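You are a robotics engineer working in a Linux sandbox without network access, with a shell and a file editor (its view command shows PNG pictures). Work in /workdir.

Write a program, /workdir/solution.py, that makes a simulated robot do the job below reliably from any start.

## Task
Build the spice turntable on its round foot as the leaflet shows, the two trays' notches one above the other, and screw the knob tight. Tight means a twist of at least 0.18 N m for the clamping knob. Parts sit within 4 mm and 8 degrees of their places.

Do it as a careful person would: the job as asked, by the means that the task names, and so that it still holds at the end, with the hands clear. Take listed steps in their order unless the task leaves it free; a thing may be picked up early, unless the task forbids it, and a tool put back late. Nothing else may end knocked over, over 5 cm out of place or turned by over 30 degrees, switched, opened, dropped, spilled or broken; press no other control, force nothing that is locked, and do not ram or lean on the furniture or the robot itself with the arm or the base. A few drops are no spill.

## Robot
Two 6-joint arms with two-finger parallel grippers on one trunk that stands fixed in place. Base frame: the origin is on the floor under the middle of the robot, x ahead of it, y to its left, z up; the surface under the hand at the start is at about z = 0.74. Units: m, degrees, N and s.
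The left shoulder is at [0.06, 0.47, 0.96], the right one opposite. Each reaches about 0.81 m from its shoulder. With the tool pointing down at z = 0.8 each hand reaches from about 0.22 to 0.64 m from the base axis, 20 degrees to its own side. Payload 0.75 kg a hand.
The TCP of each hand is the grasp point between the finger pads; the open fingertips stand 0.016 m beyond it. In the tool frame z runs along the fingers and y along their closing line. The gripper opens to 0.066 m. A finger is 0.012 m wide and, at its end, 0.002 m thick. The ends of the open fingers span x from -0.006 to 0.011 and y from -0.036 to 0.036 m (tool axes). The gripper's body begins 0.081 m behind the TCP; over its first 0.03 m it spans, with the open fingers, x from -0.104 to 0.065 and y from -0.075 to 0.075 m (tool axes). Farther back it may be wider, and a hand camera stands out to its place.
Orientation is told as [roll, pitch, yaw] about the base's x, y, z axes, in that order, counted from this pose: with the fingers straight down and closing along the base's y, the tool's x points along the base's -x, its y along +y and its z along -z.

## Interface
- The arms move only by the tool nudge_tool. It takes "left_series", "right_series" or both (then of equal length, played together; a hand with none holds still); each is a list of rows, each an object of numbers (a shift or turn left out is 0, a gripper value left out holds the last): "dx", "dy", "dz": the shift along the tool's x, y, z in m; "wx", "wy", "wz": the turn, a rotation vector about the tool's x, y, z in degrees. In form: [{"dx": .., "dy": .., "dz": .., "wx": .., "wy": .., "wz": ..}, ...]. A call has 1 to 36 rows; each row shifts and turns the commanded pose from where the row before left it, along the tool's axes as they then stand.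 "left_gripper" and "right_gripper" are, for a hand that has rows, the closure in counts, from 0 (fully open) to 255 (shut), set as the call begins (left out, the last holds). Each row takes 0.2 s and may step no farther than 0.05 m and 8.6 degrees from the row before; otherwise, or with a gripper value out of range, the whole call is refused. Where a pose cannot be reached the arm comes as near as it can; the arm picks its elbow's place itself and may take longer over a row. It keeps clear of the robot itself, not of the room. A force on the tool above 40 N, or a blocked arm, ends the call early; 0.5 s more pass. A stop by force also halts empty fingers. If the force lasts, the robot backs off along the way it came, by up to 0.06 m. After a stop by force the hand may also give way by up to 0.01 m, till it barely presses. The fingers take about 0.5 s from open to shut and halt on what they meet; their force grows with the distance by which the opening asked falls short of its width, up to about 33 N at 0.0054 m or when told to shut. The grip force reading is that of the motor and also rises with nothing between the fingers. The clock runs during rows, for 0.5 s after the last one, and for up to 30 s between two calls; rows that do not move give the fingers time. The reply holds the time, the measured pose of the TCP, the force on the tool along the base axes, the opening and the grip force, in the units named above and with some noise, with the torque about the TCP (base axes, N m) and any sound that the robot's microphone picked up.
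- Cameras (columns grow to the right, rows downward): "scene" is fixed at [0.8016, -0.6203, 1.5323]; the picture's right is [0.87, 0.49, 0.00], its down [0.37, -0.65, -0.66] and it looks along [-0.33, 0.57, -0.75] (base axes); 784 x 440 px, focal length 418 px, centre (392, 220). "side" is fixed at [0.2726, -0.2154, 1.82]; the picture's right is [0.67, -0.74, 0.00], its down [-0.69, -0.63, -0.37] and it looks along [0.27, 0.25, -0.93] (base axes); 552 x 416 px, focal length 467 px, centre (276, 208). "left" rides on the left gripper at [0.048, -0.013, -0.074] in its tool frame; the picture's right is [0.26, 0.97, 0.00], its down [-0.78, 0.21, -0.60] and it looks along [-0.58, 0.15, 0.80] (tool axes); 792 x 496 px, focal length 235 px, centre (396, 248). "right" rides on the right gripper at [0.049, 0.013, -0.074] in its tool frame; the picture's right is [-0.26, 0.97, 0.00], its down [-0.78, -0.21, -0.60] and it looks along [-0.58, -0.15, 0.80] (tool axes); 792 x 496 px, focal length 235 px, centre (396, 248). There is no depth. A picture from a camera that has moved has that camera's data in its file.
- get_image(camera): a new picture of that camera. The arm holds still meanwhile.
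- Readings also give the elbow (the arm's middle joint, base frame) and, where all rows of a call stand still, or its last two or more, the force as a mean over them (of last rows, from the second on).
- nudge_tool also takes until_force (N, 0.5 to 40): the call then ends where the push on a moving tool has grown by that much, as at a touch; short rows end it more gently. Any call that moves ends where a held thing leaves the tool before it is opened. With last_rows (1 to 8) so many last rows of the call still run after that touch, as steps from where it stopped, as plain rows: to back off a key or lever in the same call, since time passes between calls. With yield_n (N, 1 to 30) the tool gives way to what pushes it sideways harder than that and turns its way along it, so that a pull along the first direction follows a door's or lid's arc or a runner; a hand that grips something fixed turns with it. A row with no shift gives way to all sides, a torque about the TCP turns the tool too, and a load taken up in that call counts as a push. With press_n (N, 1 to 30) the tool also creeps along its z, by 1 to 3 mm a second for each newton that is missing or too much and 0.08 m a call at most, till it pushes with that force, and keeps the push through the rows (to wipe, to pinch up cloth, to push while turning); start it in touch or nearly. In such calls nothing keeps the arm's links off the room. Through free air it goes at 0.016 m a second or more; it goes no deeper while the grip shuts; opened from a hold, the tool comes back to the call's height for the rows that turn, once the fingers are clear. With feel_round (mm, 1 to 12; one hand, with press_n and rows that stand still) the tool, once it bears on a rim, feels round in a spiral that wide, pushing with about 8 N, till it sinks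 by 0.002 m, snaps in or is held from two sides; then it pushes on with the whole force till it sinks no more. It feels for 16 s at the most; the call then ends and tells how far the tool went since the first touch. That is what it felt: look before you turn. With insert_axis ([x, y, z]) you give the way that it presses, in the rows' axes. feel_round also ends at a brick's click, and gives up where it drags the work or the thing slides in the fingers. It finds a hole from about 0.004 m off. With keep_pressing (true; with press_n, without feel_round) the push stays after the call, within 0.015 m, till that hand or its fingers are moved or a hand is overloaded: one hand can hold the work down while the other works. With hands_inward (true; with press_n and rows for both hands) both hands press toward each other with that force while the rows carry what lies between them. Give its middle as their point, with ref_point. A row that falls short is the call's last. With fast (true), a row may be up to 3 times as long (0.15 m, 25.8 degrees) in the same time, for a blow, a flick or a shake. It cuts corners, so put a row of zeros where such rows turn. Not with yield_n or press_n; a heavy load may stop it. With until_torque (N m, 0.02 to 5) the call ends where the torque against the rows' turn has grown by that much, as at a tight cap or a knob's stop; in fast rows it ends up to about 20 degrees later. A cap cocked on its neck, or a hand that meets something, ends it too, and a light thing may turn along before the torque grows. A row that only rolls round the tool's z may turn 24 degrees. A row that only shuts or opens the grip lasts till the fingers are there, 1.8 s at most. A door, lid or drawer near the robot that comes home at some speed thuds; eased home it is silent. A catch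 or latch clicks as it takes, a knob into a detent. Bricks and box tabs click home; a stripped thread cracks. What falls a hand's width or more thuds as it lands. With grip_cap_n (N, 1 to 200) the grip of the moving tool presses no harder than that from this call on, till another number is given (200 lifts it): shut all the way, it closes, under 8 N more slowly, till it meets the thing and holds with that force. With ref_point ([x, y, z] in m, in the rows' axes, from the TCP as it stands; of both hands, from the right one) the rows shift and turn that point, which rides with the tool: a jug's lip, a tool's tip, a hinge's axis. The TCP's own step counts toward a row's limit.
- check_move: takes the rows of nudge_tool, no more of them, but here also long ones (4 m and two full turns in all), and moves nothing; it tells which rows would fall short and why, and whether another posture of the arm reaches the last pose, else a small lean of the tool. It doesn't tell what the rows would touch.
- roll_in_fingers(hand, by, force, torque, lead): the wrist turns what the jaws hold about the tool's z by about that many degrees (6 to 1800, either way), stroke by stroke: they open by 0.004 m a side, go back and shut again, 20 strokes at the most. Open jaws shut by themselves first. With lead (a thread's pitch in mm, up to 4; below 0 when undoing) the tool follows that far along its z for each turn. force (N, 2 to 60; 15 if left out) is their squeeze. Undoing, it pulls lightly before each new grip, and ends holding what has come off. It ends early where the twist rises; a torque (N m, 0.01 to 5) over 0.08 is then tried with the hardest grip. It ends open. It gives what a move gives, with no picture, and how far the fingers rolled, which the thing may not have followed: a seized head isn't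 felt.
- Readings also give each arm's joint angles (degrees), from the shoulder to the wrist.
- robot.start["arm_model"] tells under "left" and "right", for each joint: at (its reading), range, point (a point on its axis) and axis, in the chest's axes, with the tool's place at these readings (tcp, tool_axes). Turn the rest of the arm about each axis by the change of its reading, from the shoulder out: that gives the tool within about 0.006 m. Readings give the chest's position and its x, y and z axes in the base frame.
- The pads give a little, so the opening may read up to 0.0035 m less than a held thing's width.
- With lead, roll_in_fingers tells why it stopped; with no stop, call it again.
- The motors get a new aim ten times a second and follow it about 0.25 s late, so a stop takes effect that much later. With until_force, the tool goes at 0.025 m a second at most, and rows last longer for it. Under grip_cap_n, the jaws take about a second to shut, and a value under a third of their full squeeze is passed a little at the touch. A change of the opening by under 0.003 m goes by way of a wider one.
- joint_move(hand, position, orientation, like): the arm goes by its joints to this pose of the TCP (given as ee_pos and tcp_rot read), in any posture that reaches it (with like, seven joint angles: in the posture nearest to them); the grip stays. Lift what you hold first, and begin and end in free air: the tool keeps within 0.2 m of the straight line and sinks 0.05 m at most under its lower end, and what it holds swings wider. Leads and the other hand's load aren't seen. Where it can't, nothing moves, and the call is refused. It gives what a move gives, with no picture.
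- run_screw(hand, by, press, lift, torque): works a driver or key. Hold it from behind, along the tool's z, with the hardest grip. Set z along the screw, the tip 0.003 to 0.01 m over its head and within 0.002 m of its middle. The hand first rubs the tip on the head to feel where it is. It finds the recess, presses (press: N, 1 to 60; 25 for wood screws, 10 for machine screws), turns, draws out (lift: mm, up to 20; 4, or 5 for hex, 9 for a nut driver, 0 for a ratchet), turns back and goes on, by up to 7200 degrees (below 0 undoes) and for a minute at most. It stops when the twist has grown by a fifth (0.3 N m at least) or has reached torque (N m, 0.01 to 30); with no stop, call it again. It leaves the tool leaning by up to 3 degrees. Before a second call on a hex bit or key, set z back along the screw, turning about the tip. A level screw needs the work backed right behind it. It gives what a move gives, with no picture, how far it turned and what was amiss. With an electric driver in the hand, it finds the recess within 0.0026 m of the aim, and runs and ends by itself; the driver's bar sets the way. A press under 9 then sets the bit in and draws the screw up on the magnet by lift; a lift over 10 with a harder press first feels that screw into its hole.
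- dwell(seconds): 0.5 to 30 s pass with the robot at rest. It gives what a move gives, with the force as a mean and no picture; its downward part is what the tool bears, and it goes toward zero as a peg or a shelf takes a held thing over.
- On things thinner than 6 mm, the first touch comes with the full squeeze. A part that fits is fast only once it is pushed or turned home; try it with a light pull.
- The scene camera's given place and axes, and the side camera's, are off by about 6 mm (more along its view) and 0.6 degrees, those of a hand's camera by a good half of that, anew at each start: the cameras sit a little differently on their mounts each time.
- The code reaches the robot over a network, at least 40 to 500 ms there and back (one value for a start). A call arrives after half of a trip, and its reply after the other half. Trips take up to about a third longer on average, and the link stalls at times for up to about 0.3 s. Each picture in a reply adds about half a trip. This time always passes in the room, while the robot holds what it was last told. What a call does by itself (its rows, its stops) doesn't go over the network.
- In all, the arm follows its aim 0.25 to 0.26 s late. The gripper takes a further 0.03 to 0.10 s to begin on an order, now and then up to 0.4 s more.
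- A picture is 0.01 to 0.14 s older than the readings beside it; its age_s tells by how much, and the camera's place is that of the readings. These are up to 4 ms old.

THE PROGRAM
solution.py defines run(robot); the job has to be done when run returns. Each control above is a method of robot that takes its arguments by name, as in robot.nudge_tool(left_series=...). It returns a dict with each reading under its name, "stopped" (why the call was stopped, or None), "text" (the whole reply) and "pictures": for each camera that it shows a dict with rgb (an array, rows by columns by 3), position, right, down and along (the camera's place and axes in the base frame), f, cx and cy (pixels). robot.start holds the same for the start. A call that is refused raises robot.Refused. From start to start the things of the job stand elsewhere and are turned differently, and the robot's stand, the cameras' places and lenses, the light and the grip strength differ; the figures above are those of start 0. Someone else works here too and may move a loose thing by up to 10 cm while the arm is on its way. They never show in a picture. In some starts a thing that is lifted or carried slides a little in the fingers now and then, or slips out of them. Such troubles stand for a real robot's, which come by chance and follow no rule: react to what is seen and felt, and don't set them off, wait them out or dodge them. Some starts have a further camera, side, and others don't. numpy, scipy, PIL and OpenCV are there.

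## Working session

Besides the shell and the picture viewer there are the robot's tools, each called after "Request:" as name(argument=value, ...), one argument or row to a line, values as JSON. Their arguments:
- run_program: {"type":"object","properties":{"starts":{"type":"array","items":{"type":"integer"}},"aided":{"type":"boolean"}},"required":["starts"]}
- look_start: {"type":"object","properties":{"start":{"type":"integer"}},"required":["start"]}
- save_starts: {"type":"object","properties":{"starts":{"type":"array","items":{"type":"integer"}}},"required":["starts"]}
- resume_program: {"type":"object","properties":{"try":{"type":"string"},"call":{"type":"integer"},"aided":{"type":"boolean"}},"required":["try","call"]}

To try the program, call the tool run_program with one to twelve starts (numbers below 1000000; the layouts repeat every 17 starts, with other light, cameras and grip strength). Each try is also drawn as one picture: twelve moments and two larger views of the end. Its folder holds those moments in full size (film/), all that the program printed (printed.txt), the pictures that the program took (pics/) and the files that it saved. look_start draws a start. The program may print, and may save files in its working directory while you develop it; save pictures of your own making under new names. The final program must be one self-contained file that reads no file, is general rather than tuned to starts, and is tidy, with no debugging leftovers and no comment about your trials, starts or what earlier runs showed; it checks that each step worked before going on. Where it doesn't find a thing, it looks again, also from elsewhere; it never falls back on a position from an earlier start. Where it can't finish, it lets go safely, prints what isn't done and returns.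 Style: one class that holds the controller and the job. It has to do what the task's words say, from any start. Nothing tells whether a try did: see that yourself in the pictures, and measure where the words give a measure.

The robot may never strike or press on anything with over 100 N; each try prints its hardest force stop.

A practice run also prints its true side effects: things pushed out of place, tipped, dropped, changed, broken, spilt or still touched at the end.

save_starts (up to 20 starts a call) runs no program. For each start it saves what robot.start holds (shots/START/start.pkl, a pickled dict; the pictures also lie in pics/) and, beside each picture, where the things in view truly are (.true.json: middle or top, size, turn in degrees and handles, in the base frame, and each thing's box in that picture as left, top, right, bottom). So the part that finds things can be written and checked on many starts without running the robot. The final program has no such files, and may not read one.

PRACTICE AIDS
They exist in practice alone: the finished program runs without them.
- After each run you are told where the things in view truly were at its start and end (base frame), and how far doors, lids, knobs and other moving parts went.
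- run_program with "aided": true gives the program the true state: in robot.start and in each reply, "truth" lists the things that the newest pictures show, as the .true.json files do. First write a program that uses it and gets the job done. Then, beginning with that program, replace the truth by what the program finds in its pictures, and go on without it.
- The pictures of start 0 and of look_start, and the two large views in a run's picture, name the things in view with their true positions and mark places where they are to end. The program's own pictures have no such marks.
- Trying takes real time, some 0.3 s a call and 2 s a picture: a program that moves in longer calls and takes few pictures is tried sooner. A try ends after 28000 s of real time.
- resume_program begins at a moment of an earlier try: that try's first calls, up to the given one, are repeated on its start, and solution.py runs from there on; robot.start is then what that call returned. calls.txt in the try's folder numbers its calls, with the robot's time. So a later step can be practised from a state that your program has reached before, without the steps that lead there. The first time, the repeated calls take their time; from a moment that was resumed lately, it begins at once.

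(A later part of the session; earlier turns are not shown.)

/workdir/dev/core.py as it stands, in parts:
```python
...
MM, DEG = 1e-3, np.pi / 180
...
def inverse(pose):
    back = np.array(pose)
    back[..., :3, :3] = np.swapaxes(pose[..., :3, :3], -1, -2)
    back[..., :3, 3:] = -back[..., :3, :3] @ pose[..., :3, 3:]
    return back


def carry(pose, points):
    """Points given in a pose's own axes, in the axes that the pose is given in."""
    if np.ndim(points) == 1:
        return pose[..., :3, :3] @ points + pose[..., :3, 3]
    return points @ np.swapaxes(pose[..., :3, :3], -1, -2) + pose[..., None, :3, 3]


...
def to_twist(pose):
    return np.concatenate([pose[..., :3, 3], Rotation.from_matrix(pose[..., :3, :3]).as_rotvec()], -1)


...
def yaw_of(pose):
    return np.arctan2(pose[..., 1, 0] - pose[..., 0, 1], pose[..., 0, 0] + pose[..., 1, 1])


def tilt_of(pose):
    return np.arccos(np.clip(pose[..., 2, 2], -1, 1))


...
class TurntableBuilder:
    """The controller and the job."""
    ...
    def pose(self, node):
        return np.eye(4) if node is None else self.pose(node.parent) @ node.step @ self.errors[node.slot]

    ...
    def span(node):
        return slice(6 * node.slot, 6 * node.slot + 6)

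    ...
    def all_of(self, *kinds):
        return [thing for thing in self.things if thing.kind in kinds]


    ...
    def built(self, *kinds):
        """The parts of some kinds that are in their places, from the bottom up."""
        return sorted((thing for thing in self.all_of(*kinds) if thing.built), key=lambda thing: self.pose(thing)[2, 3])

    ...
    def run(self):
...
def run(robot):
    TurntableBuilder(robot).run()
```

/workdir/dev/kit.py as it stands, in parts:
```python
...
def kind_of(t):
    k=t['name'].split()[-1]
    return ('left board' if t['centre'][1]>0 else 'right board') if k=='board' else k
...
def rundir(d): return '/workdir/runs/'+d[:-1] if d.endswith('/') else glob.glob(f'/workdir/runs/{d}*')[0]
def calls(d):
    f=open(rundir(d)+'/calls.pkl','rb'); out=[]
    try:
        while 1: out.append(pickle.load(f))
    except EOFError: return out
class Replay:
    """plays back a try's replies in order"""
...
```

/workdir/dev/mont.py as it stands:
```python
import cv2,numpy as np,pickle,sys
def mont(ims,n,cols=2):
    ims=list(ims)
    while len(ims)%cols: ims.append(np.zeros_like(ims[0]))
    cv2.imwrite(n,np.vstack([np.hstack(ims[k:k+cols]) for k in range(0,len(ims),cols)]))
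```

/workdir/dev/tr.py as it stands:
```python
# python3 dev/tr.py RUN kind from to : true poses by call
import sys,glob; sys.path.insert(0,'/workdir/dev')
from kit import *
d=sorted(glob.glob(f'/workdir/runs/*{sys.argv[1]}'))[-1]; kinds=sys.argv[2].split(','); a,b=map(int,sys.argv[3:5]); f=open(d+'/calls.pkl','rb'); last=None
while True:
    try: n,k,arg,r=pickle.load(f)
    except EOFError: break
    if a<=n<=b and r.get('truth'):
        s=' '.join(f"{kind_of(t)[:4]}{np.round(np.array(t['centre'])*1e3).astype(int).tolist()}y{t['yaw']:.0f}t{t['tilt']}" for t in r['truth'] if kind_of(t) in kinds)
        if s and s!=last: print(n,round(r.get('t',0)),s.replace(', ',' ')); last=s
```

```bash
cd /workdir && export OMP_NUM_THREADS=1 && cat > dev/rp.py <<'E'
# offline replay from a checkpoint: b=load('033_start22',374,stop)
import sys; sys.path.insert(0,'/workdir/dev')
from kit import *
import harness
class Off(harness.Dev):
    def say(s,*a):
        if s.loud: print(f'[{s.robot.i}]',*a)
    def take_in(s,v): return TurntableBuilder.take_in(s,v)
    def note_done(s,name):
        if s.skip: s.skip-=1
def load(d,n,stop,cls=Off):
    b=cls.__new__(cls); b.__dict__.update(pickle.load(open(rundir(d)+f'/ck{n}.pkl','rb'))); r=b.robot=Replay(d,stop); r.i=n; r.truth=None; b.skip=b.ndone; return b
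E
cat > /tmp/a.py <<'E'
from rp import *
class C(Off):
    def follow(s,t,v):
        p,=s.built('pole'); tr=s.built('tray')[0]; y0=yaw_of(s.pose(p)),yaw_of(s.pose(tr)); c0=v[0].pose.copy()
        q=super().follow(t,v)
        print(s.robot.i,v[0].name,t.kind,t.built,round(q or 0,2),'pole yaw',round(yaw_of(s.pose(p))/DEG,1),'tray',round(yaw_of(s.pose(tr))/DEG,1),'tilt',round(tilt_of(s.pose(p))/DEG,1),'sd',np.sqrt(np.diag(s.covariance)[s.span(p)])/harness.U,'cam',to_twist(inverse(c0)@v[0].pose)/harness.U); return q
b=load('033_start22',374,398,C)
try: b.run()
except KeyboardInterrupt: pass
E
cd dev && python3 -c "exec(open('/tmp/a.py').read())" 2>&1 | sed 's/  */ /g' | tail -70
```

```text
382 left support False 0.83 pole yaw -28.0 tray 62.2 tilt 0.3 sd [0.59 1.06 0.3 0.3 0.29 2.75] cam [ 0.15 -0.17 0.01 -0. -0.02 0.07]
382 left foot True 0.74 pole yaw -28.0 tray 62.2 tilt 0.3 sd [0.59 1.06 0.3 0.3 0.29 2.75] cam [ 0.53 0.14 -0.22 -0.04 -0.14 -0.05]
382 left knob False 0.9 pole yaw -28.0 tray 62.2 tilt 0.3 sd [0.59 1.06 0.3 0.3 0.29 2.75] cam [ 0.1 0.19 -0.13 0.04 -0. 0.01]
382 left left board False 0.9 pole yaw -28.0 tray 62.2 tilt 0.3 sd [0.59 1.06 0.3 0.3 0.29 2.75] cam [-0.05 -0.17 0.32 0.04 -0.03 -0.04]
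382 left leaflet False 0.81 pole yaw -28.0 tray 62.2 tilt 0.3 sd [0.59 1.06 0.3 0.3 0.29 2.75] cam [ 0.04 0.06 -0.03 0.03 0.01 -0.01]
382 left tube False 0.92 pole yaw -28.0 tray 62.2 tilt 0.3 sd [0.59 1.06 0.3 0.3 0.29 2.75] cam [-0.28 -0.25 0.08 -0.07 0.01 0.02]
382 left tray False 0.7 pole yaw -28.0 tray 62.2 tilt 0.3 sd [0.59 1.06 0.3 0.3 0.29 2.75] cam [ 0.01 0.19 0.08 0.08 0. -0.01]
382 left right board False 0.63 pole yaw -28.0 tray 62.2 tilt 0.3 sd [0.59 1.06 0.3 0.3 0.29 2.75] cam [-0.02 -0.06 -0.02 -0.03 -0.01 0.01]
382 left bearing True 0.6 pole yaw -28.0 tray 62.2 tilt 0.3 sd [0.59 1.06 0.3 0.3 0.29 2.75] cam [-0.04 -0.01 0.01 -0. 0.01 0.01]
382 left pole True 0.55 pole yaw -20.8 tray 69.5 tilt 0.4 sd [0.37 1.01 0.26 0.28 0.28 1.8 ] cam [ 0. 0. -0.01 0. -0. 0. ]
388 left support False 0.83 pole yaw -20.8 tray 69.5 tilt 0.4 sd [0.37 1.01 0.26 0.28 0.28 1.8 ] cam [ 0.01 -0.1 0.06 -0.01 0.01 0.07]
388 left knob False 0.86 pole yaw -20.9 tray 69.4 tilt 0.4 sd [0.37 1.01 0.26 0.28 0.28 1.8 ] cam [ 0.66 0.13 -0.23 -0.03 -0.15 -0.1 ]
388 left tube False 0.87 pole yaw -20.9 tray 69.4 tilt 0.4 sd [0.37 1.01 0.26 0.28 0.28 1.8 ] cam [ 0. 0. 0. 0. -0. -0.]
388 left left board False 0.87 pole yaw -20.9 tray 69.4 tilt 0.4 sd [0.37 1.01 0.26 0.28 0.28 1.8 ] cam [-0.1 -0.15 0.27 0.05 -0.02 -0.05]
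388 left leaflet False 0.97 pole yaw -20.9 tray 69.4 tilt 0.4 sd [0.37 1.01 0.26 0.28 0.28 1.8 ] cam [ 0.06 0.03 -0.05 0.01 0.01 -0.01]
388 left foot True 0.7 pole yaw -20.8 tray 69.4 tilt 0.4 sd [0.37 1.01 0.26 0.28 0.28 1.8 ] cam [-0.07 -0.08 -0.03 -0.03 0.03 -0.01]
388 left tray True 0.77 pole yaw -21.7 tray 68.6 tilt 1.1 sd [0.28 0.85 0.21 0.27 0.16 1.67] cam [-0.04 0. 0.02 0.01 0.01 0.01]
388 left right board False 0.62 pole yaw -21.8 tray 68.5 tilt 1.1 sd [0.28 0.85 0.21 0.27 0.16 1.67] cam [-0.05 -0.09 -0.02 -0.05 -0. 0.01]
388 left tray False 0.59 pole yaw -21.7 tray 68.6 tilt 1.1 sd [0.28 0.85 0.21 0.27 0.16 1.67] cam [ 0.01 0.04 0.01 0.02 -0. -0. ]
390 left knob False 0.9 pole yaw -21.7 tray 68.5 tilt 1.1 sd [0.28 0.85 0.21 0.27 0.16 1.67] cam [-0.3 0.6 0.31 -0.05 0.09 -0.17]
390 left tube False 0.92 pole yaw -21.7 tray 68.5 tilt 1.1 sd [0.28 0.85 0.21 0.27 0.16 1.67] cam [-0. 0. -0. 0. 0. 0.]
390 left support False 0.84 pole yaw -21.7 tray 68.5 tilt 1.1 sd [0.28 0.85 0.21 0.27 0.16 1.67] cam [-0.1 -0.02 -0.01 0. 0.02 0. ]
390 left left board False 0.9 pole yaw -21.7 tray 68.5 tilt 1.1 sd [0.28 0.85 0.21 0.27 0.16 1.67] cam [ 0.05 0.32 -0.24 0.02 0.03 0.05]
390 left foot True 0.69 pole yaw -21.8 tray 68.5 tilt 1.1 sd [0.28 0.85 0.21 0.27 0.16 1.67] cam [ 0.04 -0.05 -0.11 -0.02 0.03 -0.03]
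390 left leaflet False 0.96 pole yaw -21.8 tray 68.5 tilt 1.1 sd [0.28 0.85 0.21 0.27 0.16 1.67] cam [ 0.07 0.03 -0.21 0.02 0.05 -0.04]
390 left tray True 0.56 pole yaw -13.8 tray 76.5 tilt 1.0 sd [0.25 0.65 0.19 0.11 0.15 1.03] cam [ 0.06 -0.02 -0.03 -0.02 -0.01 -0.01]
390 left right board False 0.67 pole yaw -13.7 tray 76.6 tilt 1.0 sd [0.25 0.65 0.19 0.11 0.15 1.01] cam [-0.04 -0.01 0. -0.01 -0. 0.01]
390 left tray False 0.44 pole yaw -13.7 tray 76.6 tilt 1.0 sd [0.25 0.65 0.19 0.11 0.15 1.01] cam [0. 0. 0. 0. 0. 0.]
392 left tray True 0.19 pole yaw -13.7 tray 76.6 tilt 1.0 sd [0.25 0.65 0.19 0.11 0.15 1.01] cam [0. 0. 0. 0. 0. 0.]
392 left tray False 0.6 pole yaw -13.7 tray 76.6 tilt 1.0 sd [0.25 0.65 0.19 0.11 0.15 1.01] cam [-0.04 -0.04 0.04 0.04 -0.04 0.01]
392 left right board False 0.69 pole yaw -13.7 tray 76.6 tilt 1.0 sd [0.25 0.65 0.19 0.11 0.15 1.01] cam [-0.03 -0.11 0.11 -0.04 0.03 -0.04]
392 left tube False 0.87 pole yaw -13.7 tray 76.6 tilt 1.0 sd [0.25 0.65 0.19 0.11 0.15 1.01] cam [ 0. 0. 0. 0. -0. -0.]
392 left leaflet False 0.96 pole yaw -13.7 tray 76.6 tilt 1.0 sd [0.25 0.65 0.19 0.11 0.15 1.01] cam [-0.02 -0.08 -0.09 -0.04 0.02 -0.05]
392 left pole True 0.26 pole yaw -13.7 tray 76.6 tilt 1.0 sd [0.25 0.65 0.19 0.11 0.15 1.01] cam [0. 0. 0. 0. 0. 0.]
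392 left divider True 0.33 pole yaw -13.7 tray 76.6 tilt 1.0 sd [0.25 0.65 0.19 0.11 0.15 1.01] cam [0. 0. 0. 0. 0. 0.]
393 right tray True 0.24 pole yaw -13.7 tray 76.6 tilt 1.0 sd [0.25 0.65 0.19 0.11 0.15 1.01] cam [0. 0. 0. 0. 0. 0.]
393 right right board False 0.76 pole yaw -13.7 tray 76.6 tilt 1.0 sd [0.25 0.65 0.19 0.11 0.15 1.01] cam [-0.02 0.42 0.04 -0.02 -0.04 -0.12]
393 right tray False 0.71 pole yaw -13.7 tray 76.6 tilt 1.0 sd [0.25 0.65 0.19 0.11 0.15 1.01] cam [ 0.06 0.16 -0.25 0. 0. 0.02]
393 right leaflet False 0.75 pole yaw -13.7 tray 76.6 tilt 1.0 sd [0.25 0.65 0.19 0.11 0.15 1.01] cam [ 0.34 -0.79 -0.36 -0.19 -0.04 -0. ]
393 right divider True 0.41 pole yaw -13.7 tray 76.6 tilt 1.0 sd [0.25 0.65 0.19 0.11 0.15 1.01] cam [0. 0. 0. 0. 0. 0.]
393 right foot True 0.67 pole yaw -13.7 tray 76.6 tilt 1.0 sd [0.25 0.65 0.19 0.11 0.15 1.01] cam [-0.15 -0.61 0.27 0.02 -0. -0.09]
393 right pole True 0.74 pole yaw -13.1 tray 77.2 tilt 0.6 sd [0.71 2.45 0.33 0.31 0.15 1.71] cam [ 0.07 -0.05 0.12 0. -0.01 -0.01]
393 right collar False 0.78 pole yaw -13.1 tray 77.3 tilt 0.6 sd [0.71 2.45 0.33 0.31 0.15 1.71] cam [-0.44 0.15 0.67 0.03 0. 0. ]
393 right tube False 0.72 pole yaw -13.1 tray 77.2 tilt 0.6 sd [0.71 2.44 0.33 0.31 0.15 1.71] cam [-0.11 0.07 -0.19 -0.01 0.02 0.02]
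393 right left board False 0.74 pole yaw -13.1 tray 77.2 tilt 0.6 sd [0.71 2.44 0.33 0.31 0.15 1.71] cam [ 0.02 0.14 0.07 0.04 -0. -0.01]
393 right divider True 0.2 pole yaw -13.1 tray 77.2 tilt 0.6 sd [0.71 2.44 0.33 0.31 0.15 1.71] cam [0. 0. 0. 0. 0. 0.]
393 right support False 0.65 pole yaw -13.1 tray 77.2 tilt 0.6 sd [0.71 2.44 0.33 0.31 0.15 1.71] cam [-0. -0.01 -0.04 -0.01 -0. 0.01]
393 right divider False 0.67 pole yaw -13.1 tray 77.2 tilt 0.6 sd [0.71 2.44 0.33 0.31 0.15 1.71] cam [ 0.13 0.01 0.17 0.01 -0.03 -0.01]
393 right divider False 0.83 pole yaw -13.1 tray 77.2 tilt 0.6 sd [0.71 2.44 0.33 0.31 0.15 1.71] cam [-0.09 -0.1 -0.12 -0.02 0.01 0. ]
396 left tray True 0.36 pole yaw -13.1 tray 77.2 tilt 0.6 sd [0.71 2.44 0.33 0.31 0.15 1.71] cam [0. 0. 0. 0. 0. 0.]
396 left tray False 0.63 pole yaw -13.1 tray 77.2 tilt 0.6 sd [0.71 2.44 0.33 0.31 0.15 1.71] cam [ 0.04 -0. 0.2 -0.09 -0.21 0.07]
396 left right board False 0.67 pole yaw -13.1 tray 77.2 tilt 0.6 sd [0.71 2.44 0.33 0.31 0.15 1.71] cam [-0.03 0.08 0.42 -0.05 0.04 -0.07]
396 left tube False 0.88 pole yaw -13.1 tray 77.2 tilt 0.6 sd [0.7 2.44 0.33 0.31 0.15 1.71] cam [-0.06 -0.1 0.04 -0.01 0.01 0.01]
396 left leaflet False 0.96 pole yaw -13.1 tray 77.2 tilt 0.6 sd [0.7 2.44 0.33 0.31 0.15 1.71] cam [-0.02 -0.14 -0.06 -0.06 0.03 -0.06]
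396 left pole True 0.61 pole yaw -12.0 tray 78.3 tilt 0.3 sd [0.38 1.07 0.32 0.27 0.11 1.3 ] cam [-1.33 -0.07 -0.16 -0.01 0.09 0.04]
396 left divider True 0.36 pole yaw -12.0 tray 78.3 tilt 0.3 sd [0.38 1.07 0.32 0.27 0.11 1.3 ] cam [0. 0. 0. 0. 0. 0.]
397 right tray True 0.29 pole yaw -12.0 tray 78.3 tilt 0.3 sd [0.38 1.07 0.32 0.27 0.11 1.3 ] cam [0. 0. 0. 0. 0. 0.]
397 right right board False 0.76 pole yaw -12.0 tray 78.3 tilt 0.3 sd [0.38 1.07 0.32 0.27 0.11 1.3 ] cam [0.03 0.04 0.01 0.01 0. 0.01]
397 right tray False 0.71 pole yaw -12.0 tray 78.3 tilt 0.3 sd [0.38 1.07 0.32 0.27 0.11 1.3 ] cam [ 0.04 0.01 -0.05 -0. -0.01 -0. ]
397 right leaflet False 0.74 pole yaw -12.0 tray 78.4 tilt 0.3 sd [0.38 1.07 0.32 0.27 0.11 1.3 ] cam [ 0.11 -0.17 0. -0.05 -0.03 0. ]
397 right divider True 0 pole yaw -12.0 tray 78.4 tilt 0.3 sd [0.38 1.07 0.32 0.27 0.11 1.3 ] cam [0. 0. 0. 0. 0. 0.]
397 right foot True 0.67 pole yaw -11.9 tray 78.4 tilt 0.4 sd [0.38 1.07 0.32 0.27 0.11 1.3 ] cam [ 0.02 -0.1 -0.05 0.02 0.01 -0.03]
397 right pole True 0.74 pole yaw -11.5 tray 78.8 tilt 0.4 sd [0.66 2.69 0.4 0.4 0.15 1.94] cam [ 0. -0.03 0.03 0. -0. -0. ]
397 right left board False 0.73 pole yaw -11.5 tray 78.8 tilt 0.4 sd [0.66 2.69 0.4 0.4 0.15 1.94] cam [-0.02 0.02 -0. 0.01 0. -0. ]
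397 right collar False 0.81 pole yaw -11.5 tray 78.8 tilt 0.4 sd [0.66 2.69 0.4 0.4 0.15 1.94] cam [-0.28 0.06 0.24 0. 0.01 0. ]
397 right divider True 0.25 pole yaw -11.5 tray 78.8 tilt 0.4 sd [0.66 2.69 0.4 0.4 0.15 1.94] cam [0. 0. 0. 0. 0. 0.]
397 right tube False 0.69 pole yaw -11.5 tray 78.9 tilt 0.4 sd [0.66 2.69 0.4 0.4 0.15 1.93] cam [-0.01 0.03 -0.05 -0. 0. 0. ]
397 right support False 0.63 pole yaw -11.5 tray 78.9 tilt 0.4 sd [0.66 2.69 0.4 0.4 0.15 1.93] cam [-0.01 0.01 -0.04 -0. 0. 0. ]
397 right divider False 0.67 pole yaw -11.4 tray 78.9 tilt 0.4 sd [0.66 2.69 0.4 0.4 0.15 1.93] cam [ 0.08 0.02 0.11 0.01 -0.02 -0.01]
397 right divider False 0.83 pole yaw -11.5 tray 78.9 tilt 0.4 sd [0.66 2.69 0.4 0.4 0.15 1.93] cam [-0.06 -0.07 -0.08 -0.01 0.01 0. ]
```

```bash
cd /workdir && W=150 ./l 033_start22 140 172; python3 dev/tr.py 033_start22 pole,bearing 152 172
```

```text
[140] move r 4 by [6.5 4.5 -40.9] err [0.7 -0.1 3.3] 0.2 F [0 1 1] w 44.9
[141] move r 1 by [-0.7 0.1 -3.3] err [0.8 -0.3 1] 0.2 F [0.8 1.1 0.4] w 44.9
[142] look right 
[144] move r 1 by [2 0.3 1.5] err [-1.7 0.4 -0.6] 0.2 F [-4.8 -2.6 -0.5] w 37.8
[145] move r 1 by [1.7 -0.4 0.6] err [-0.1 0.4 -0.4] 0.2 F [-3.7 -1.6 0.4] w 37.8
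[146] move r 3 by [10.7 13 -24.2] err [1.1 -0 1.3] 0.4 F [-4.4 -2.4 0] w 37.8
[147] move r 1 by [-1.1 0 -1.3] err [0.9 0.1 0] 0.2 F [3.5 2.3 -0.6] w 37.8
[148] move r 1 by [-0.9 -0.1 -0] err [-0.3 0.3 -1.6] 0.3 F [2.6 2 -0.7] w 37.8
[149] move r 1 by [0.3 -0.3 1.6] err [-1.1 -0.7 -2.5] 0.5 F [1.2 -0.8 -0.2] w 37.8
[151] look right pole*84 [-0.2 -0.6 -1.5 -1.7 -2.3 -3.6]
[152] move r 4 by [0 0 30] err [-1.1 -1.4 -9.8] 1.0 F [0.6 -0.5 -2.7] w 15.4
[153] look right pole*70 [0.1 -0.4 -3.3 -1.1 -2.1 -2.6]
[154] move r 14 by [-272.6 97.5 73.1] err [3.4 -3.3 3.1] 0.8 F [2.8 3.5 -1] w 15.4
[155] look right pole*67 bear+73 foot+66 [-0.3 -0.5 -3.8 -1.2 -2.2 -2.8]
[156] look left foot+89 bear+64 
[157] move r 4 by [1.7 12.9 -41.6] err [1 -1.3 4.8] 0.7 F [-0.3 0.3 -0.4] w 15.4
[158] move r 1 by [-1 1.3 -4.8] err [0.7 0.2 1.9] 0.4 F [0.4 1 -0.4] w 15.4
[159] move r 1 by [-0.7 -0.2 -1.9] err [-1.5 0.3 1] 0.6 F [0.3 0.1 -0.8] w 15.4
[160] look right pole*81 bear+89 foot+71 [-1.1 -0.5 -4.9 -1.1 -0.3 -1.5]
[161] look left foot+88 bear+62 
[162] move r 1 by [1.5 -0 -2.1] err [0.6 -0.5 -1.9] 0.1 F [2.5 2.5 -2.1] w 15.4
[163] move r 1 by [-0.6 0.5 1.9] err [0.9 -0.9 -2.3] 0.7 F [0.3 0 -2.8] w 15.4
[164] move r 1 by [-0.9 0.9 2.3] err [-0.4 -0.2 -1.1] 0.3 F [-0.8 -0.9 -2.8] w 15.4
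[165] move r 1 by [0.4 0.2 1.1] err [0.6 0.7 -0.3] 0.3 F [2.6 2.7 -2.3] w 15.4
[166] move r 1 by [-0.6 -0.7 0.3] err [0.4 0.6 -0.3] 0.2 F [2.1 2.9 -3.2] w 15.4
[167] push r 17 by [5.8 11.3 -16.7] err [-1.1 -0.8 7.8] 0.7 F [-1.2 -3 5] w 15.4
[168] push r 11 by [-0.8 -3.5 -47] err [-3.4 19.3 43.9] 5.5 F [-0.8 3.2 20.1] w 15.4
[169] push r 2 by [-0.2 -0.6 -1.9] err [-0.9 0.9 2.1] 0.3 F [-0.5 -0.1 -3.1] w 15.4
[171] move r 3 by [5.9 -20.6 27.7] err [-0.6 1.4 2.1] 0.6 F [2.3 3.6 -1.1] w 38.5
[172] look right pole27 foot+69 bear+89 
152 315 bear[306 28 788]y101t0 pole[564 -100 888]y-128t1
154 320 bear[306 28 788]y101t0 pole[298 -2 963]y-73t6
157 324 bear[306 28 788]y101t0 pole[301 9 926]y-72t7
158 325 bear[306 28 788]y101t0 pole[301 11 923]y-72t7
159 326 bear[306 28 788]y101t0 pole[299 11 922]y-71t7
160 0 bear[306 28 788]y101t0 pole[298 11 922]y-71t7
162 329 bear[306 28 788]y101t0 pole[300 11 918]y-71t8
163 330 bear[306 28 788]y101t0 pole[301 10 918]y-72t8
164 331 bear[306 28 788]y101t0 pole[300 11 919]y-71t8
165 332 bear[306 28 788]y101t0 pole[301 12 920]y-71t8
166 333 bear[306 28 788]y101t0 pole[300 12 920]y-72t8
167 337 bear[306 28 788]y101t0 pole[305 21 911]y-72t0
168 340 bear[306 28 788]y101t0 pole[300 38 910]y-73t9
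169 341 bear[306 28 788]y101t0 pole[299 38 910]y-73t9
170 343 bear[306 28 788]y101t0 pole[308 155 776]y47t106
```

```bash
cd /workdir && W=150 ./l 033_start21 488 537 | grep -v "look"; python3 dev/tr.py 033_start21 pole,collar 505 537
```

```text
[488] # take collar right cost 1.1 lean 20 drop 0.0 [0.38 -0.28 0.74]
[489] move l 15 by [-22.5 271.4 -44.1] err [1.9 0.6 0.3] 0.4 F [2.1 -1.7 -0.6] w 26.8
[492] move r 30 by [69.4 -9.8 -131.1] err [-0.1 1.7 2] 0.3 F [-0.8 -1.6 1.8] w 53.9
[494] move r 4 by [10.5 0.9 -41.3] err [0.6 2.7 0.3] 0.4 F [-2.3 -1.7 1.7] w 53.9
[495] move r 1 by [-0.6 -2.7 -0.3] err [1.6 2.2 0.6] 0.3 F [2 1.4 -1.2] w 53.9
[496] move r 1 by [-1.6 -2.2 -0.6] err [-0 -0.1 -0] 0.2 F [1.9 2 -1.4] w 53.9
[498] move r 3 by [6.1 -8.3 -28.6] err [0.1 -0.9 0.9] 0.3 F [0 1.1 2.5] w 53.9
[499] move r 1 by [-0.1 0.9 -0.9] err [0 -0.5 0.2] 0.3 F [-1.7 -1.4 -0.6] w 53.9
[502] move r 4 by [0 0 30] err [0.6 -0.4 -0.5] 0.2 F [0.2 0.6 -3.1] w 31.0
[504] move r 26 by [-89.2 239.5 264.6] err [1 -5 -2.4] 0.7 F [-0.8 -0.2 -2.9] w 31.0
[507] move r 3 by [3.7 9.6 -34.1] err [-1.8 -1.8 2] 0.3 F [-0.5 0.9 0.7] w 31.0
[508] move r 1 by [1.8 1.8 -2] err [-0.6 -0.7 -0.8] 0.4 F [-2.8 -3.2 -2.2] w 31.0
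[511] move r 1 by [0.1 9.6 1.1] err [-1.1 -0.6 -0.7] 0.2 F [-1.4 -3.6 -3] w 31.0
[514] move r 1 by [1.2 -1 0.6] err [0.1 0.5 -0.1] 0.2 F [1.5 2.6 1] w 31.0
[515] push r 14 by [-0.4 -0.8 -36.4] err [3 1.8 15] 2.3 F [-1.6 -1.3 10.7] w 31.0
[515] ### TROUBLE the collar has not gone in ['install', 'thread', 'check_depth']
[516] push l 1 by [0 0 -0] err [0.1 -0 0] 0.0 F [0.5 -0.3 0] w 65.8
[517] push r 1 by [0 0 -0] err [0.4 0.4 0] 0.1 F [-0.6 -0.6 0.4] w 30.8
[518] move r 4 by [0 -0 30] err [1.1 0.1 -2.6] 0.2 F [-0.3 0.2 -2.4] w 30.8
[525] move r 8 by [-9.7 -23.2 27.7] err [0.1 -0.9 -0] 0.4 F [2.2 2.5 -0.2] w 30.8
[528] move r 4 by [4.6 9.4 -36.7] err [0.3 -1.1 0.4] 0.3 F [0.8 0.3 0.5] w 30.8
[531] push r 14 by [-1 0.4 -36.3] err [1.1 1.4 5.2] 0.7 F [-2.5 -3.1 3.9] w 30.8
[532] push r 5 by [-1.6 -2 3] err [0.6 0.6 1.6] 0.5 F [-0.3 -0.4 1] w 30.8
[533] push r 2 by [-0.5 -0.4 -1.8] err [0.8 0.1 1.4] 0.2 F [-0.2 1.4 -1] w 30.8
[535] move r 3 by [-6.1 -25.5 23.2] err [-0.1 0.7 1] 0.5 F [1.3 2.3 -0.6] w 53.9
[537] ## seat collar [0.6 0.3 1.7 -4.2 4 0.5] coll[0 -1 971]y-146.0t6
[537] ### TROUBLE the collar does not sit ['install']
505 0 pole[290 -36 877]y-146t0 coll[286 -46 1039]y-149t0
506 0 pole[290 -36 877]y-146t0 coll[286 -46 1040]y-149t0
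507 723 pole[290 -36 877]y-146t0 coll[288 -38 1007]y-146t1
508 724 pole[290 -36 877]y-146t0 coll[289 -37 1004]y-145t1
510 0 pole[290 -36 877]y-146t0 coll[289 -37 1004]y-146t1
511 727 pole[290 -36 877]y-146t0 coll[288 -28 1005]y-147t0
512 0 pole[290 -36 877]y-146t0 coll[288 -28 1005]y-147t1
514 729 pole[290 -36 877]y-146t0 coll[289 -29 1005]y-147t0
515 732 pole[290 -34 877]y-146t1 coll[292 -29 985]y-148t27
516 733 pole[290 -34 877]y-146t1 coll[292 -29 985]y-147t26
517 734 pole[291 -34 877]y-146t1 coll[292 -28 985]y-147t26
518 736 pole[290 -35 877]y-146t0 coll[293 -28 1012]y-148t26
520 0 pole[290 -35 877]y-146t0 coll[293 -28 1013]y-148t26
524 0 pole[290 -35 877]y-146t0 coll[294 -28 1014]y-148t26
525 743 pole[290 -35 877]y-146t0 coll[285 -45 1041]y-145t1
528 746 pole[290 -35 877]y-146t0 coll[290 -37 1005]y-145t1
530 0 pole[290 -35 877]y-146t0 coll[290 -37 1004]y-145t1
531 750 pole[290 -35 877]y-146t0 coll[290 -35 974]y-145t2
532 752 pole[290 -36 877]y-146t0 coll[289 -36 978]y-145t1
533 753 pole[290 -36 877]y-146t0 coll[290 -37 978]y-145t1
534 754 pole[290 -35 877]y-146t0 coll[290 -36 971]y-146t6
```

```bash
cd /workdir && W=170 ./l 033_start21 503 514 | grep look; cat > /tmp/a.py <<'E'
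from rp import *
class C(Off):
    def follow(s,t,v):
        p,=s.built('pole'); c0=v[0].pose.copy(); top0=carry(s.pose(p),.23*Z)
        q=super().follow(t,v)
        if s.robot.i in(505,506,509,510,512,513) and (t.built or t.kind=='collar'): print(s.robot.i,v[0].name,t.kind,round(q or 0,2),'top',carry(s.pose(p),.23*Z)*1e3,'col',s.pose(s.all_of('collar')[0])[:3,3]*1e3,'cam',to_twist(inverse(c0)@v[0].pose)/harness.U); 
        return q
b=load('033_start21',487,514,C)
try: b.run()
except KeyboardInterrupt: pass
E
cd dev && OMP_NUM_THREADS=1 python3 -c "exec(open('/tmp/a.py').read())" 2>&1 | sed 's/  */ /g' | tail -50; cd ..; W=780 ./m 033_start21 509 510 512 513
```

```text
[503] look right coll*89 [-0.3 0.1 -0.4 0.4 -0.1 0.1]
[505] look right tray+70 divi+93 divi+64 coll*92 pole+72 [-0.2 0.1 -0.5 0.2 -0.4 -0.2]
[506] look left tray+53 tray+61 foot+70 divi+63 supp+65 divi+72 supp+65 divi+46 pole+50 tube+71 divi+72 bear+57 
[509] look right tray+87 divi+95 divi+83 coll*89 pole+71 [-0.4 0.1 0 0.1 -0.3 -0.2]
[510] look left tray+57 tray+69 foot+77 divi+66 supp+74 divi+75 pole+66 divi+46 tube+65 supp+38 divi+70 bear+47 
[512] look right tray+84 divi+93 divi+71 coll*90 pole+8 [-0.5 0 0.2 0.2 -0.2 -0.4]
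[513] look left tray+39 tray+66 foot+77 divi+59 supp+70 divi+65 pole+54 tube+60 divi+51 supp+58 divi+68 bear+42 
505 right pole 0.72 top [293.83 -30.7 991.9 ] col [ 289.67 -41.56 1032.11] cam [ 0.06 0.21 0.15 0.02 -0.01 0.01]
506 left tray 0.53 top [293.73 -30.7 991.87] col [ 289.6 -41.52 1032.02] cam [ 0.04 0.05 -0.01 0.04 0.05 -0.23]
506 left tray 0.62 top [293.87 -30.68 992.18] col [ 289.8 -41.34 1032.15] cam [-0.42 -0.82 1.14 -0.1 0.04 0.21]
506 left foot 0.7 top [293.81 -30.67 992.16] col [ 289.75 -41.32 1032.11] cam [ 0.07 0.07 -0.01 0.02 0. 0.02]
506 left divider 0.64 top [293.69 -30.61 992.3 ] col [ 289.66 -41.13 1032.12] cam [ 0.04 -0.08 0.03 -0.01 -0. -0.01]
506 left support 0.65 top [293.68 -30.58 992.34] col [ 289.66 -41.09 1032.14] cam [ 0.03 0.02 0. 0. -0. -0. ]
506 left divider 0.73 top [293.72 -30.89 992.29] col [ 289.73 -41.34 1031.99] cam [ 0.24 0.01 -0.2 -0.01 -0.03 -0.01]
506 left collar 0.62 top [293.73 -30.9 992.3 ] col [ 289.91 -41.06 1031.53] cam [-0.01 0.01 -0.01 0. 0. 0. ]
506 left support 0.65 top [293.73 -30.9 992.3 ] col [ 289.91 -41.06 1031.54] cam [ 0. 0.01 -0. 0. -0. 0. ]
506 left divider 0.46 top [293.72 -30.91 992.31] col [ 289.91 -41.05 1031.54] cam [ 0.01 0.01 -0. 0. -0. -0. ]
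506 left pole 0.51 top [293.73 -30.88 992.26] col [ 289.9 -41.04 1031.54] cam [-0.01 -0.02 0. -0. 0. 0. ]
506 left tube 0.71 top [293.7 -30.91 992.28] col [ 289.89 -41.03 1031.56] cam [ 0.05 -0.02 -0.03 -0. -0. -0. ]
506 left divider 0.72 top [293.7 -30.95 992.28] col [ 289.88 -41.08 1031.59] cam [ 0.02 -0.01 -0.02 -0. -0. -0. ]
506 left bearing 0.57 top [293.66 -30.93 992.24] col [ 289.84 -41.06 1031.55] cam [-0.03 -0.05 0.01 -0. 0. 0.01]
509 right tray 0.88 top [293.64 -30.92 992.26] col [293.24 -31.54 996.68] cam [-0.24 0.13 0.26 0.01 0.08 -0.01]
509 right divider 0.95 top [293.64 -30.92 992.26] col [293.15 -31.71 996.57] cam [ 0.17 -0.31 -0.08 -0.07 -0.12 0.09]
509 right divider 0.83 top [293.64 -30.93 992.26] col [293.19 -31.74 996.51] cam [-0.12 -0.08 0.01 -0.01 0.04 -0.01]
509 right collar 0.89 top [293.64 -30.93 992.26] col [293.1 -31.7 996.48] cam [-0. 0. 0. 0. 0. -0.]
509 right pole 0.71 top [293.51 -31.05 992.19] col [293.21 -31.82 996.41] cam [-0.12 0.02 -0.01 -0.01 0. 0.03]
510 left tray 0.57 top [293.5 -31.04 992.2 ] col [293.2 -31.81 996.41] cam [-0.01 0.05 0. 0. 0.01 -0.02]
510 left tray 0.7 top [293.48 -31. 992.21] col [293.2 -31.73 996.38] cam [-0.03 -0.12 0.13 0.01 0.01 -0. ]
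510 left foot 0.77 top [293.5 -31.05 992.25] col [293.21 -31.78 996.41] cam [-0.03 0.06 0.03 0. 0.01 -0. ]
510 left divider 0.67 top [293.5 -31.04 992.28] col [293.22 -31.77 996.44] cam [ 0.02 -0.03 0. -0.01 0. -0.01]
510 left support 0.75 top [293.48 -31.04 992.32] col [293.2 -31.75 996.47] cam [ 0.04 0.02 0.01 0. 0. -0. ]
510 left divider 0.76 top [293.51 -31.16 992.3 ] col [293.22 -31.91 996.48] cam [ 0.08 -0.03 -0.1 -0.01 -0.01 -0. ]
510 left pole 0.67 top [293.17 -23.29 992.05] col [293.22 -31.91 996.48] cam [-0. -0.01 -0. -0. 0. 0. ]
510 left divider 0.47 top [293. -23.53 991.93] col [293.23 -31.89 996.47] cam [ 0.01 -0. 0. 0. -0. 0. ]
510 left tube 0.65 top [293.04 -23.19 992. ] col [293.18 -31.92 996.48] cam [-0.16 -0.01 0.02 -0. 0.02 -0.01]
510 left support 0.39 top [293.04 -23.19 992. ] col [293.18 -31.92 996.48] cam [-0. 0. 0. 0. 0. 0.]
510 left collar 0.79 top [293.04 -23.19 992. ] col [293.32 -31.72 996.23] cam [-0. -0. -0. -0. -0. 0.]
510 left divider 0.71 top [293.2 -22.53 992.03] col [293.31 -31.68 996.23] cam [-0.01 -0. 0. 0. 0. -0. ]
510 left bearing 0.47 top [293.2 -22.54 992.02] col [293.31 -31.68 996.21] cam [-0. -0.02 0.01 -0. 0. 0. ]
512 right tray 0.85 top [293.19 -23.09 992.01] col [292.18 -23.02 996.56] cam [ 0.04 0.04 0.06 0.02 -0. 0. ]
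512 right divider 0.94 top [293.2 -23.03 992. ] col [292.2 -23.02 996.56] cam [-0.01 -0. -0.01 -0.01 -0. 0. ]
512 right divider 0.71 top [293.2 -23.04 992. ] col [292.19 -23.03 996.56] cam [-0. -0.01 -0. 0. -0. -0. ]
512 right collar 0.91 top [293.2 -23.04 992.01] col [292.18 -23.14 996.68] cam [-0. -0. 0.01 -0. -0. -0. ]
512 right pole 0.09 top [293.19 -23.1 991.96] col [292. -23.25 996.56] cam [-0. 0. 0. 0. 0. 0.]
513 left tray 0.39 top [293.19 -23.1 991.96] col [292. -23.25 996.56] cam [0. 0. 0. 0. 0. 0.]
513 left tray 0.66 top [293.15 -22.89 992.03] col [292.18 -23.26 996.66] cam [-0.06 -0.11 0.03 0.01 -0. 0.01]
513 left foot 0.77 top [293.17 -22.87 992.08] col [292.21 -23.29 996.72] cam [-0.03 0.08 0.03 -0.01 0.01 -0.01]
513 left divider 0.59 top [293.2 -22.97 992.09] col [292.24 -23.3 996.75] cam [-0. -0. 0. 0. -0. 0.]
513 left support 0.7 top [293.19 -23.11 992.11] col [292.24 -23.3 996.74] cam [ 0. -0.01 0.01 0. 0. 0. ]
513 left divider 0.66 top [293.2 -23.21 992.11] col [292.13 -23.35 996.53] cam [ 0.06 -0.02 -0.04 -0.01 -0.01 -0.01]
513 left pole 0.54 top [293.2 -23.1 992.12] col [292.15 -23.35 996.54] cam [ 0.02 0. 0. -0. 0. -0. ]
513 left tube 0.61 top [293.23 -24.01 992.06] col [292.12 -23.36 996.52] cam [-0.03 -0.02 -0. 0. -0. 0. ]
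513 left divider 0.52 top [293.24 -24.17 992.02] col [292.13 -23.37 996.52] cam [-0.01 -0.01 0.02 0. 0. 0. ]
513 left support 0.58 top [293.25 -24.26 992.01] col [292.12 -23.36 996.51] cam [-0. -0. 0. -0. 0. 0.]
513 left divider 0.69 top [293.26 -24.28 992. ] col [292.09 -23.39 996.51] cam [ 0. -0. -0.01 -0. 0. -0. ]
513 left collar 0.74 top [293.25 -24.28 992. ] col [292.1 -23.36 996.68] cam [-0. -0.01 0. -0. 0. 0. ]
513 left bearing 0.42 top [293.26 -24.28 992.01] col [292.1 -23.35 996.7 ] cam [0. 0. 0. 0. 0. 0.]
```

View /workdir/v/m.jpg

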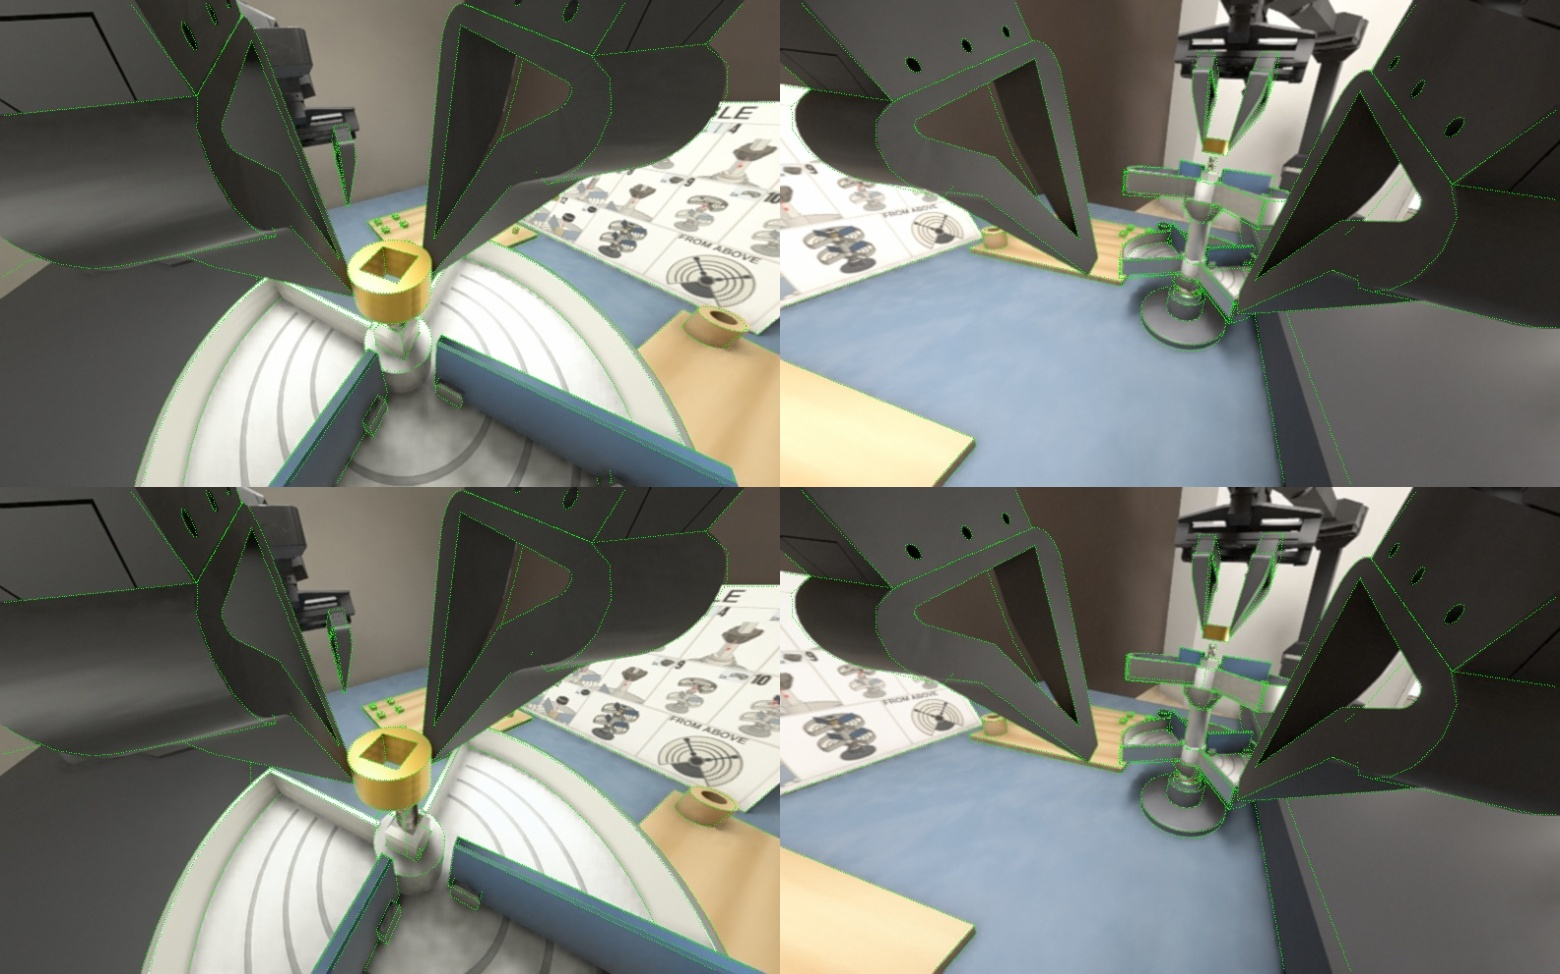

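```bash
cd /workdir && W=150 ./g 033_start34 "##|=== |# spin|# aside|# take" | tail -32; n=$(grep "TROUBLE" runs/033_start34/out.txt | head -1 | sed 's/\[\([0-9]*\).*/\1/'); W=150 ./l 033_start34 $((n-22)) $n; python3 dev/tr.py 033_start34 pole,knob $((n-16)) $n
```

```text
[315 498s] ## seat second divider [-0.8 -0.1 1.8 -0.4 -0.8 0] divi[31 54 850]y-121.0t1 divi[-52 32 850]y-31.0t1
[315 498s] === done second divider cpu 126
[316 498s] # take tube left cost 0.3 lean 30 drop 0.0 [0.54 0.14 0.74]
[347 549s] ## seat tube [-0.5 0.9 0.3 -0.1 -0.1 -1.5] tube[0 1 882]y149.0t0
[347 549s] === done tube cpu 133
[348 549s] # take support left cost 0.5 lean 30 drop 0.0 [0.64 0.18 0.74]
[373 587s] ## seat upper support [0.2 0.5 -0.1 0.1 0.2 -0.3] supp[0 1 925]y149.0t0 supp[0 0 815]y-31.0t0
[373 587s] === done upper support cpu 140
[374 587s] # take tray right cost 1.1 lean 25 drop 0.0 [0.64 -0.26 0.75]
[402 631s] ## seat upper tray [0.4 -0.4 -0.2 0 -0.1 0.2] tray[0 0 841]y-31.0t0 tray[0 0 951]y-31.0t0
[402 631s] === done upper tray cpu 146
[403 631s] # take divider left cost 0.6 lean 15 drop 0.0 [0.44 0.47 0.75]
[441 679s] ## seat third divider [0.6 -0.1 -0.6 0.3 -0.5 -0.1] divi[31 53 851]y-121.0t0 divi[31 53 960]y-121.0t1 divi[-52 31 851]y-31.0t0
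[441 679s] === done third divider cpu 155
[442 679s] # take divider right cost 1.6 lean 35 drop 0.0 [0.48 -0.34 0.75]
[479 729s] ## seat fourth divider [0.5 -0.3 -0.3 -0 0.3 -0.8] divi[31 53 851]y-121.0t0 divi[31 53 960]y-121.0t2 divi[-52 32 851]y-31.0t0 divi[-52 32 9
[479 729s] === done fourth divider cpu 164
[480 729s] # take collar left cost 1.2 lean 20 drop 0.0 [0.45 0.16 0.74]
[509 772s] ## seat collar [0.4 0.6 -0.7 1.1 -0.7 0.2] coll[0 0 970]y-31.0t1
[509 772s] === done collar cpu 173
[509 772s] === done turning the notch to a hand cpu 173
[510 772s] # take knob right cost 1.1 lean 10 drop 0.0 [0.52 -0.11 0.75]
[540 816s] ### TROUBLE the knob is not seen in its place ['install']
[553 831s] ## study 1111 knob:e5
[553 831s] # take knob right cost 1.1 lean -10 drop 0.0 [0.4 -0.36 0.74]
[589 880s] ## seat knob [0.6 -0.3 0.1 0.1 1.1 -0.8] knob[0 0 999]y162.0t0
[589 880s] === done knob cpu 194
[732 1077s] === done tightening the knob cpu 209
[736 1077s] ## lean [1.47 11.56 0] pole[1 6 878]y40.0t3 knob[1 12 990]y90.0t3
[760 1103s] ## lean [0.49 0.8 0] pole[0 1 877]y41.0t0 knob[0 1 990]y91.0t0
[760 1103s] === done straightening the pole cpu 221
=== real 1569 cpu 221
[518] move r 1 by [1.6 -0.1 -0.6] err [-0 0.5 -0.3] 0.3 F [-3.3 -2.6 0.9] w 62.9
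[519] move r 3 by [4 2.6 -29.3] err [-0.4 0.3 1.3] 0.1 F [-3.5 -3.2 1] w 62.9
[521] look right knob*69 [-0.8 0.1 -0.4 -1.1 1.6 0.3]
[522] move r 4 by [-0 -0 30] err [-1.2 -0.8 -6.7] 0.8 F [0.7 1.3 -1.4] w 40.5
[523] look right knob*76 [-0.5 -0.2 -0.8 -1.6 1.8 0.6]
[524] move r 18 by [-215.3 134.4 258.6] err [4.3 -0.2 2.8] 0.9 F [3.6 7.4 2.2] w 40.5
[525] look right tray+69 tray+75 knob*87 coll+70 supp+0 divi+55 pole+57 foot+67 supp+42 [-0.6 -0.2 -0.7 -1.5 0.8 0.8]
[526] look left tray+76 tray+71 divi+75 divi+61 foot+67 divi+66 divi+64 coll+33 tube+41 pole+35 
[527] move r 4 by [-1.4 6.3 -40.7] err [0.2 -0.6 4.1] 0.2 F [0.8 0.5 0.8] w 40.5
[528] move r 1 by [-0.2 0.6 -4.1] err [0.3 0.2 -4.2] 0.4 F [3 6.1 1.3] w 40.5
[529] move r 1 by [-0.3 -0.2 4.2] err [-0.7 -0.4 -0.4] 0.3 F [0.6 0.6 -1.6] w 40.5
[530] look right tray+65 tray+74 knob*81 supp+66 coll+75 foot+74 supp+32 tube+34 [-0.4 -0 -1.2 -1.8 0.6 1.2]
[531] look left tray+77 tray+79 divi+75 divi+61 foot+70 divi+62 divi+64 tube+68 coll+55 pole+47 
[532] move r 1 by [0.7 1.3 -0.1] err [0.3 -0.1 -3.3] 0.6 F [3.8 6.3 1.7] w 40.5
[533] move r 1 by [-0.3 0.1 3.3] err [0.3 0.4 -0.3] 0.3 F [2.7 6 1.6] w 40.5
[534] push r 6 by [-0.6 -1.2 -13.7] err [0 0.1 10] 1.2 F [1.1 4.5 4.3] w 40.5
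[535] push r 20 by [2.1 -1.2 -4.8] err [-0.1 0.7 5.3] 0.6 F [-1.7 -6.3 -2.7] w 40.5
[536] push r 2 by [-0.2 -0 -1.6] err [-0.4 -0.7 2.9] 0.2 F [0.2 -1.3 -1.3] w 40.5
 !! 538 nudge_tool None ['heard: thud']
[538] move r 2 by [-4.2 0.2 19.6] err [-0.7 -0.1 6.6] 0.6 F [-1.7 -4.3 -0.5] w 63.2
[539] look right tray+82 divi+77 knob25 divi+71 coll+76 
[540] look left tray+70 tray+74 divi+77 divi+61 foot+71 divi+60 divi+68 coll+53 knob4 tube+64 
[540] ### TROUBLE the knob is not seen in its place ['install']
524 798 pole[309 26 877]y59t0 knob[310 17 1049]y-36t1
527 801 pole[309 26 877]y59t0 knob[309 22 1012]y-38t1
528 802 pole[309 26 877]y59t0 knob[309 23 1004]y-38t1
529 803 pole[309 26 877]y59t0 knob[308 22 1008]y-38t1
532 806 pole[309 26 877]y59t0 knob[309 23 1004]y-38t1
533 807 pole[309 26 877]y59t0 knob[309 24 1007]y-37t1
534 809 pole[309 26 877]y59t0 knob[308 23 1004]y-37t1
535 813 pole[309 26 877]y59t0 knob[308 23 1004]y-132t3
536 814 pole[309 26 877]y59t0 knob[308 22 1006]y-132t3
537 815 pole[309 26 877]y59t0 knob[309 3 989]y173t95
538 816 pole[309 26 877]y59t0 knob[393 -264 769]y136t161
539 0 pole[309 26 877]y59t0 knob[419 -344 766]y-102t17
540 0 pole[309 26 877]y59t0 knob[406 -363 752]y-76t0
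```

```bash
cd /workdir && cat > dev/dist.py <<'E'
# true moves of things while no hand is near them
import sys,glob; sys.path.insert(0,'/workdir/dev')
from kit import *
for d in sorted(sum((glob.glob(f'/workdir/runs/{a}*') for a in sys.argv[1:]),[])):
    if not os.path.exists(d+'/calls.pkl'): continue
    try: c=calls(os.path.basename(d)+'/')
    except Exception as e: print(d,'unreadable'); continue
    last={}; near={}; ev=[]; picks=0
    for n,k,a,r in c:
        if 'left_ee_pos' in r: hands=np.array([r['left_ee_pos'],r['right_ee_pos']])
        elif n==1: hands=np.zeros((2,3))
        picks+=255 in (a.get('left_gripper'),a.get('right_gripper'))
        for nm,p in last.items(): near[nm]=min(near[nm],norm(hands-p,axis=1).min())
        names=[t['name'] for t in r.get('truth') or []]
        for t in r.get('truth') or []:
            nm=t['name']; p=np.array(t['centre'])
            if names.count(nm)>1: continue
            if nm in last and norm(p-last[nm])>.008 and near[nm]>.045 and norm(hands-p,axis=1).min()>.045 and kind_of(t) not in('divider','support','tray','left board','right board'): ev.append((n,nm,np.round(last[nm]*1e3),np.round(p*1e3)))
            last[nm]=p; near[nm]=norm(hands-p,axis=1).min()
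    print(os.path.basename(d),len(c),'picks',picks,'aided' if last else '',ev[:3])
E
python3 dev/dist.py 02 03 | cut -c1-260; python3 -c "
import sys; sys.path.insert(0,'/workdir/dev')
from kit import *
print([t['name'] for t in pickle.load(open('/workdir/runs/033_start21/start.pkl','rb'))['truth']])"
```

```text
020_start8 92 picks 3 aided []
021_start8 61 picks 2 aided []
022_start8 32 picks 2 aided []
023_start8 48 picks 2 aided []
024_start8 119 picks 4 aided []
025_start8 1 picks 0 aided []
026_start8 68 picks 2 aided []
027_start8 14 picks 0 aided [(13, 'top collar', array([311., -15., 970.]), array([308., -23., 971.]))]
028_start8 8 picks 1 aided []
029_start8 35 picks 1 aided []
030_start8 70 picks 1 aided []
031_start8 86 picks 2 aided [(83, 'spacer tube', array([311.,  -4., 883.]), array([303.,  -6., 883.])), (83, 'top collar', array([311.,   5., 970.]), array([297.,   0., 970.])), (84, 'turntable foot', array([312., -15., 763.]), array([304., -14., 767.]))]
032_start0 22 picks 0 aided []
032_start1 22 picks 0 aided []
032_start11 22 picks 0 aided []
032_start12 22 picks 0 aided []
032_start14 22 picks 0 aided []
032_start15 22 picks 0 aided []
032_start16 22 picks 0 aided []
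032_start2 22 picks 0 aided []
032_start27 22 picks 0 aided []
032_start5 22 picks 0 aided []
032_start7 22 picks 0 aided []
032_start9 22 picks 0 aided []
033_start21 732 picks 25 aided []
033_start22 765 picks 10 aided [(403, 'turntable pole', array([305.,  27., 877.]), array([307.,  17., 878.])), (404, 'turntable pole', array([307.,  17., 878.]), array([305.,   6., 882.]))]
033_start34 762 picks 26 aided [(539, 'clamping knob', array([ 393., -264.,  769.]), array([ 419., -344.,  766.])), (540, 'clamping knob', array([ 419., -344.,  766.]), array([ 406., -363.,  752.]))]
['turntable foot', 'ball bearing', 'turntable pole', 'tray support', 'tray divider', 'tray divider', 'turntable tray', 'spacer tube', 'tray support', 'tray divider', 'tray divider', 'turntable tray', 'top collar', 'clamping knob', 'parts board', 'parts board']
```

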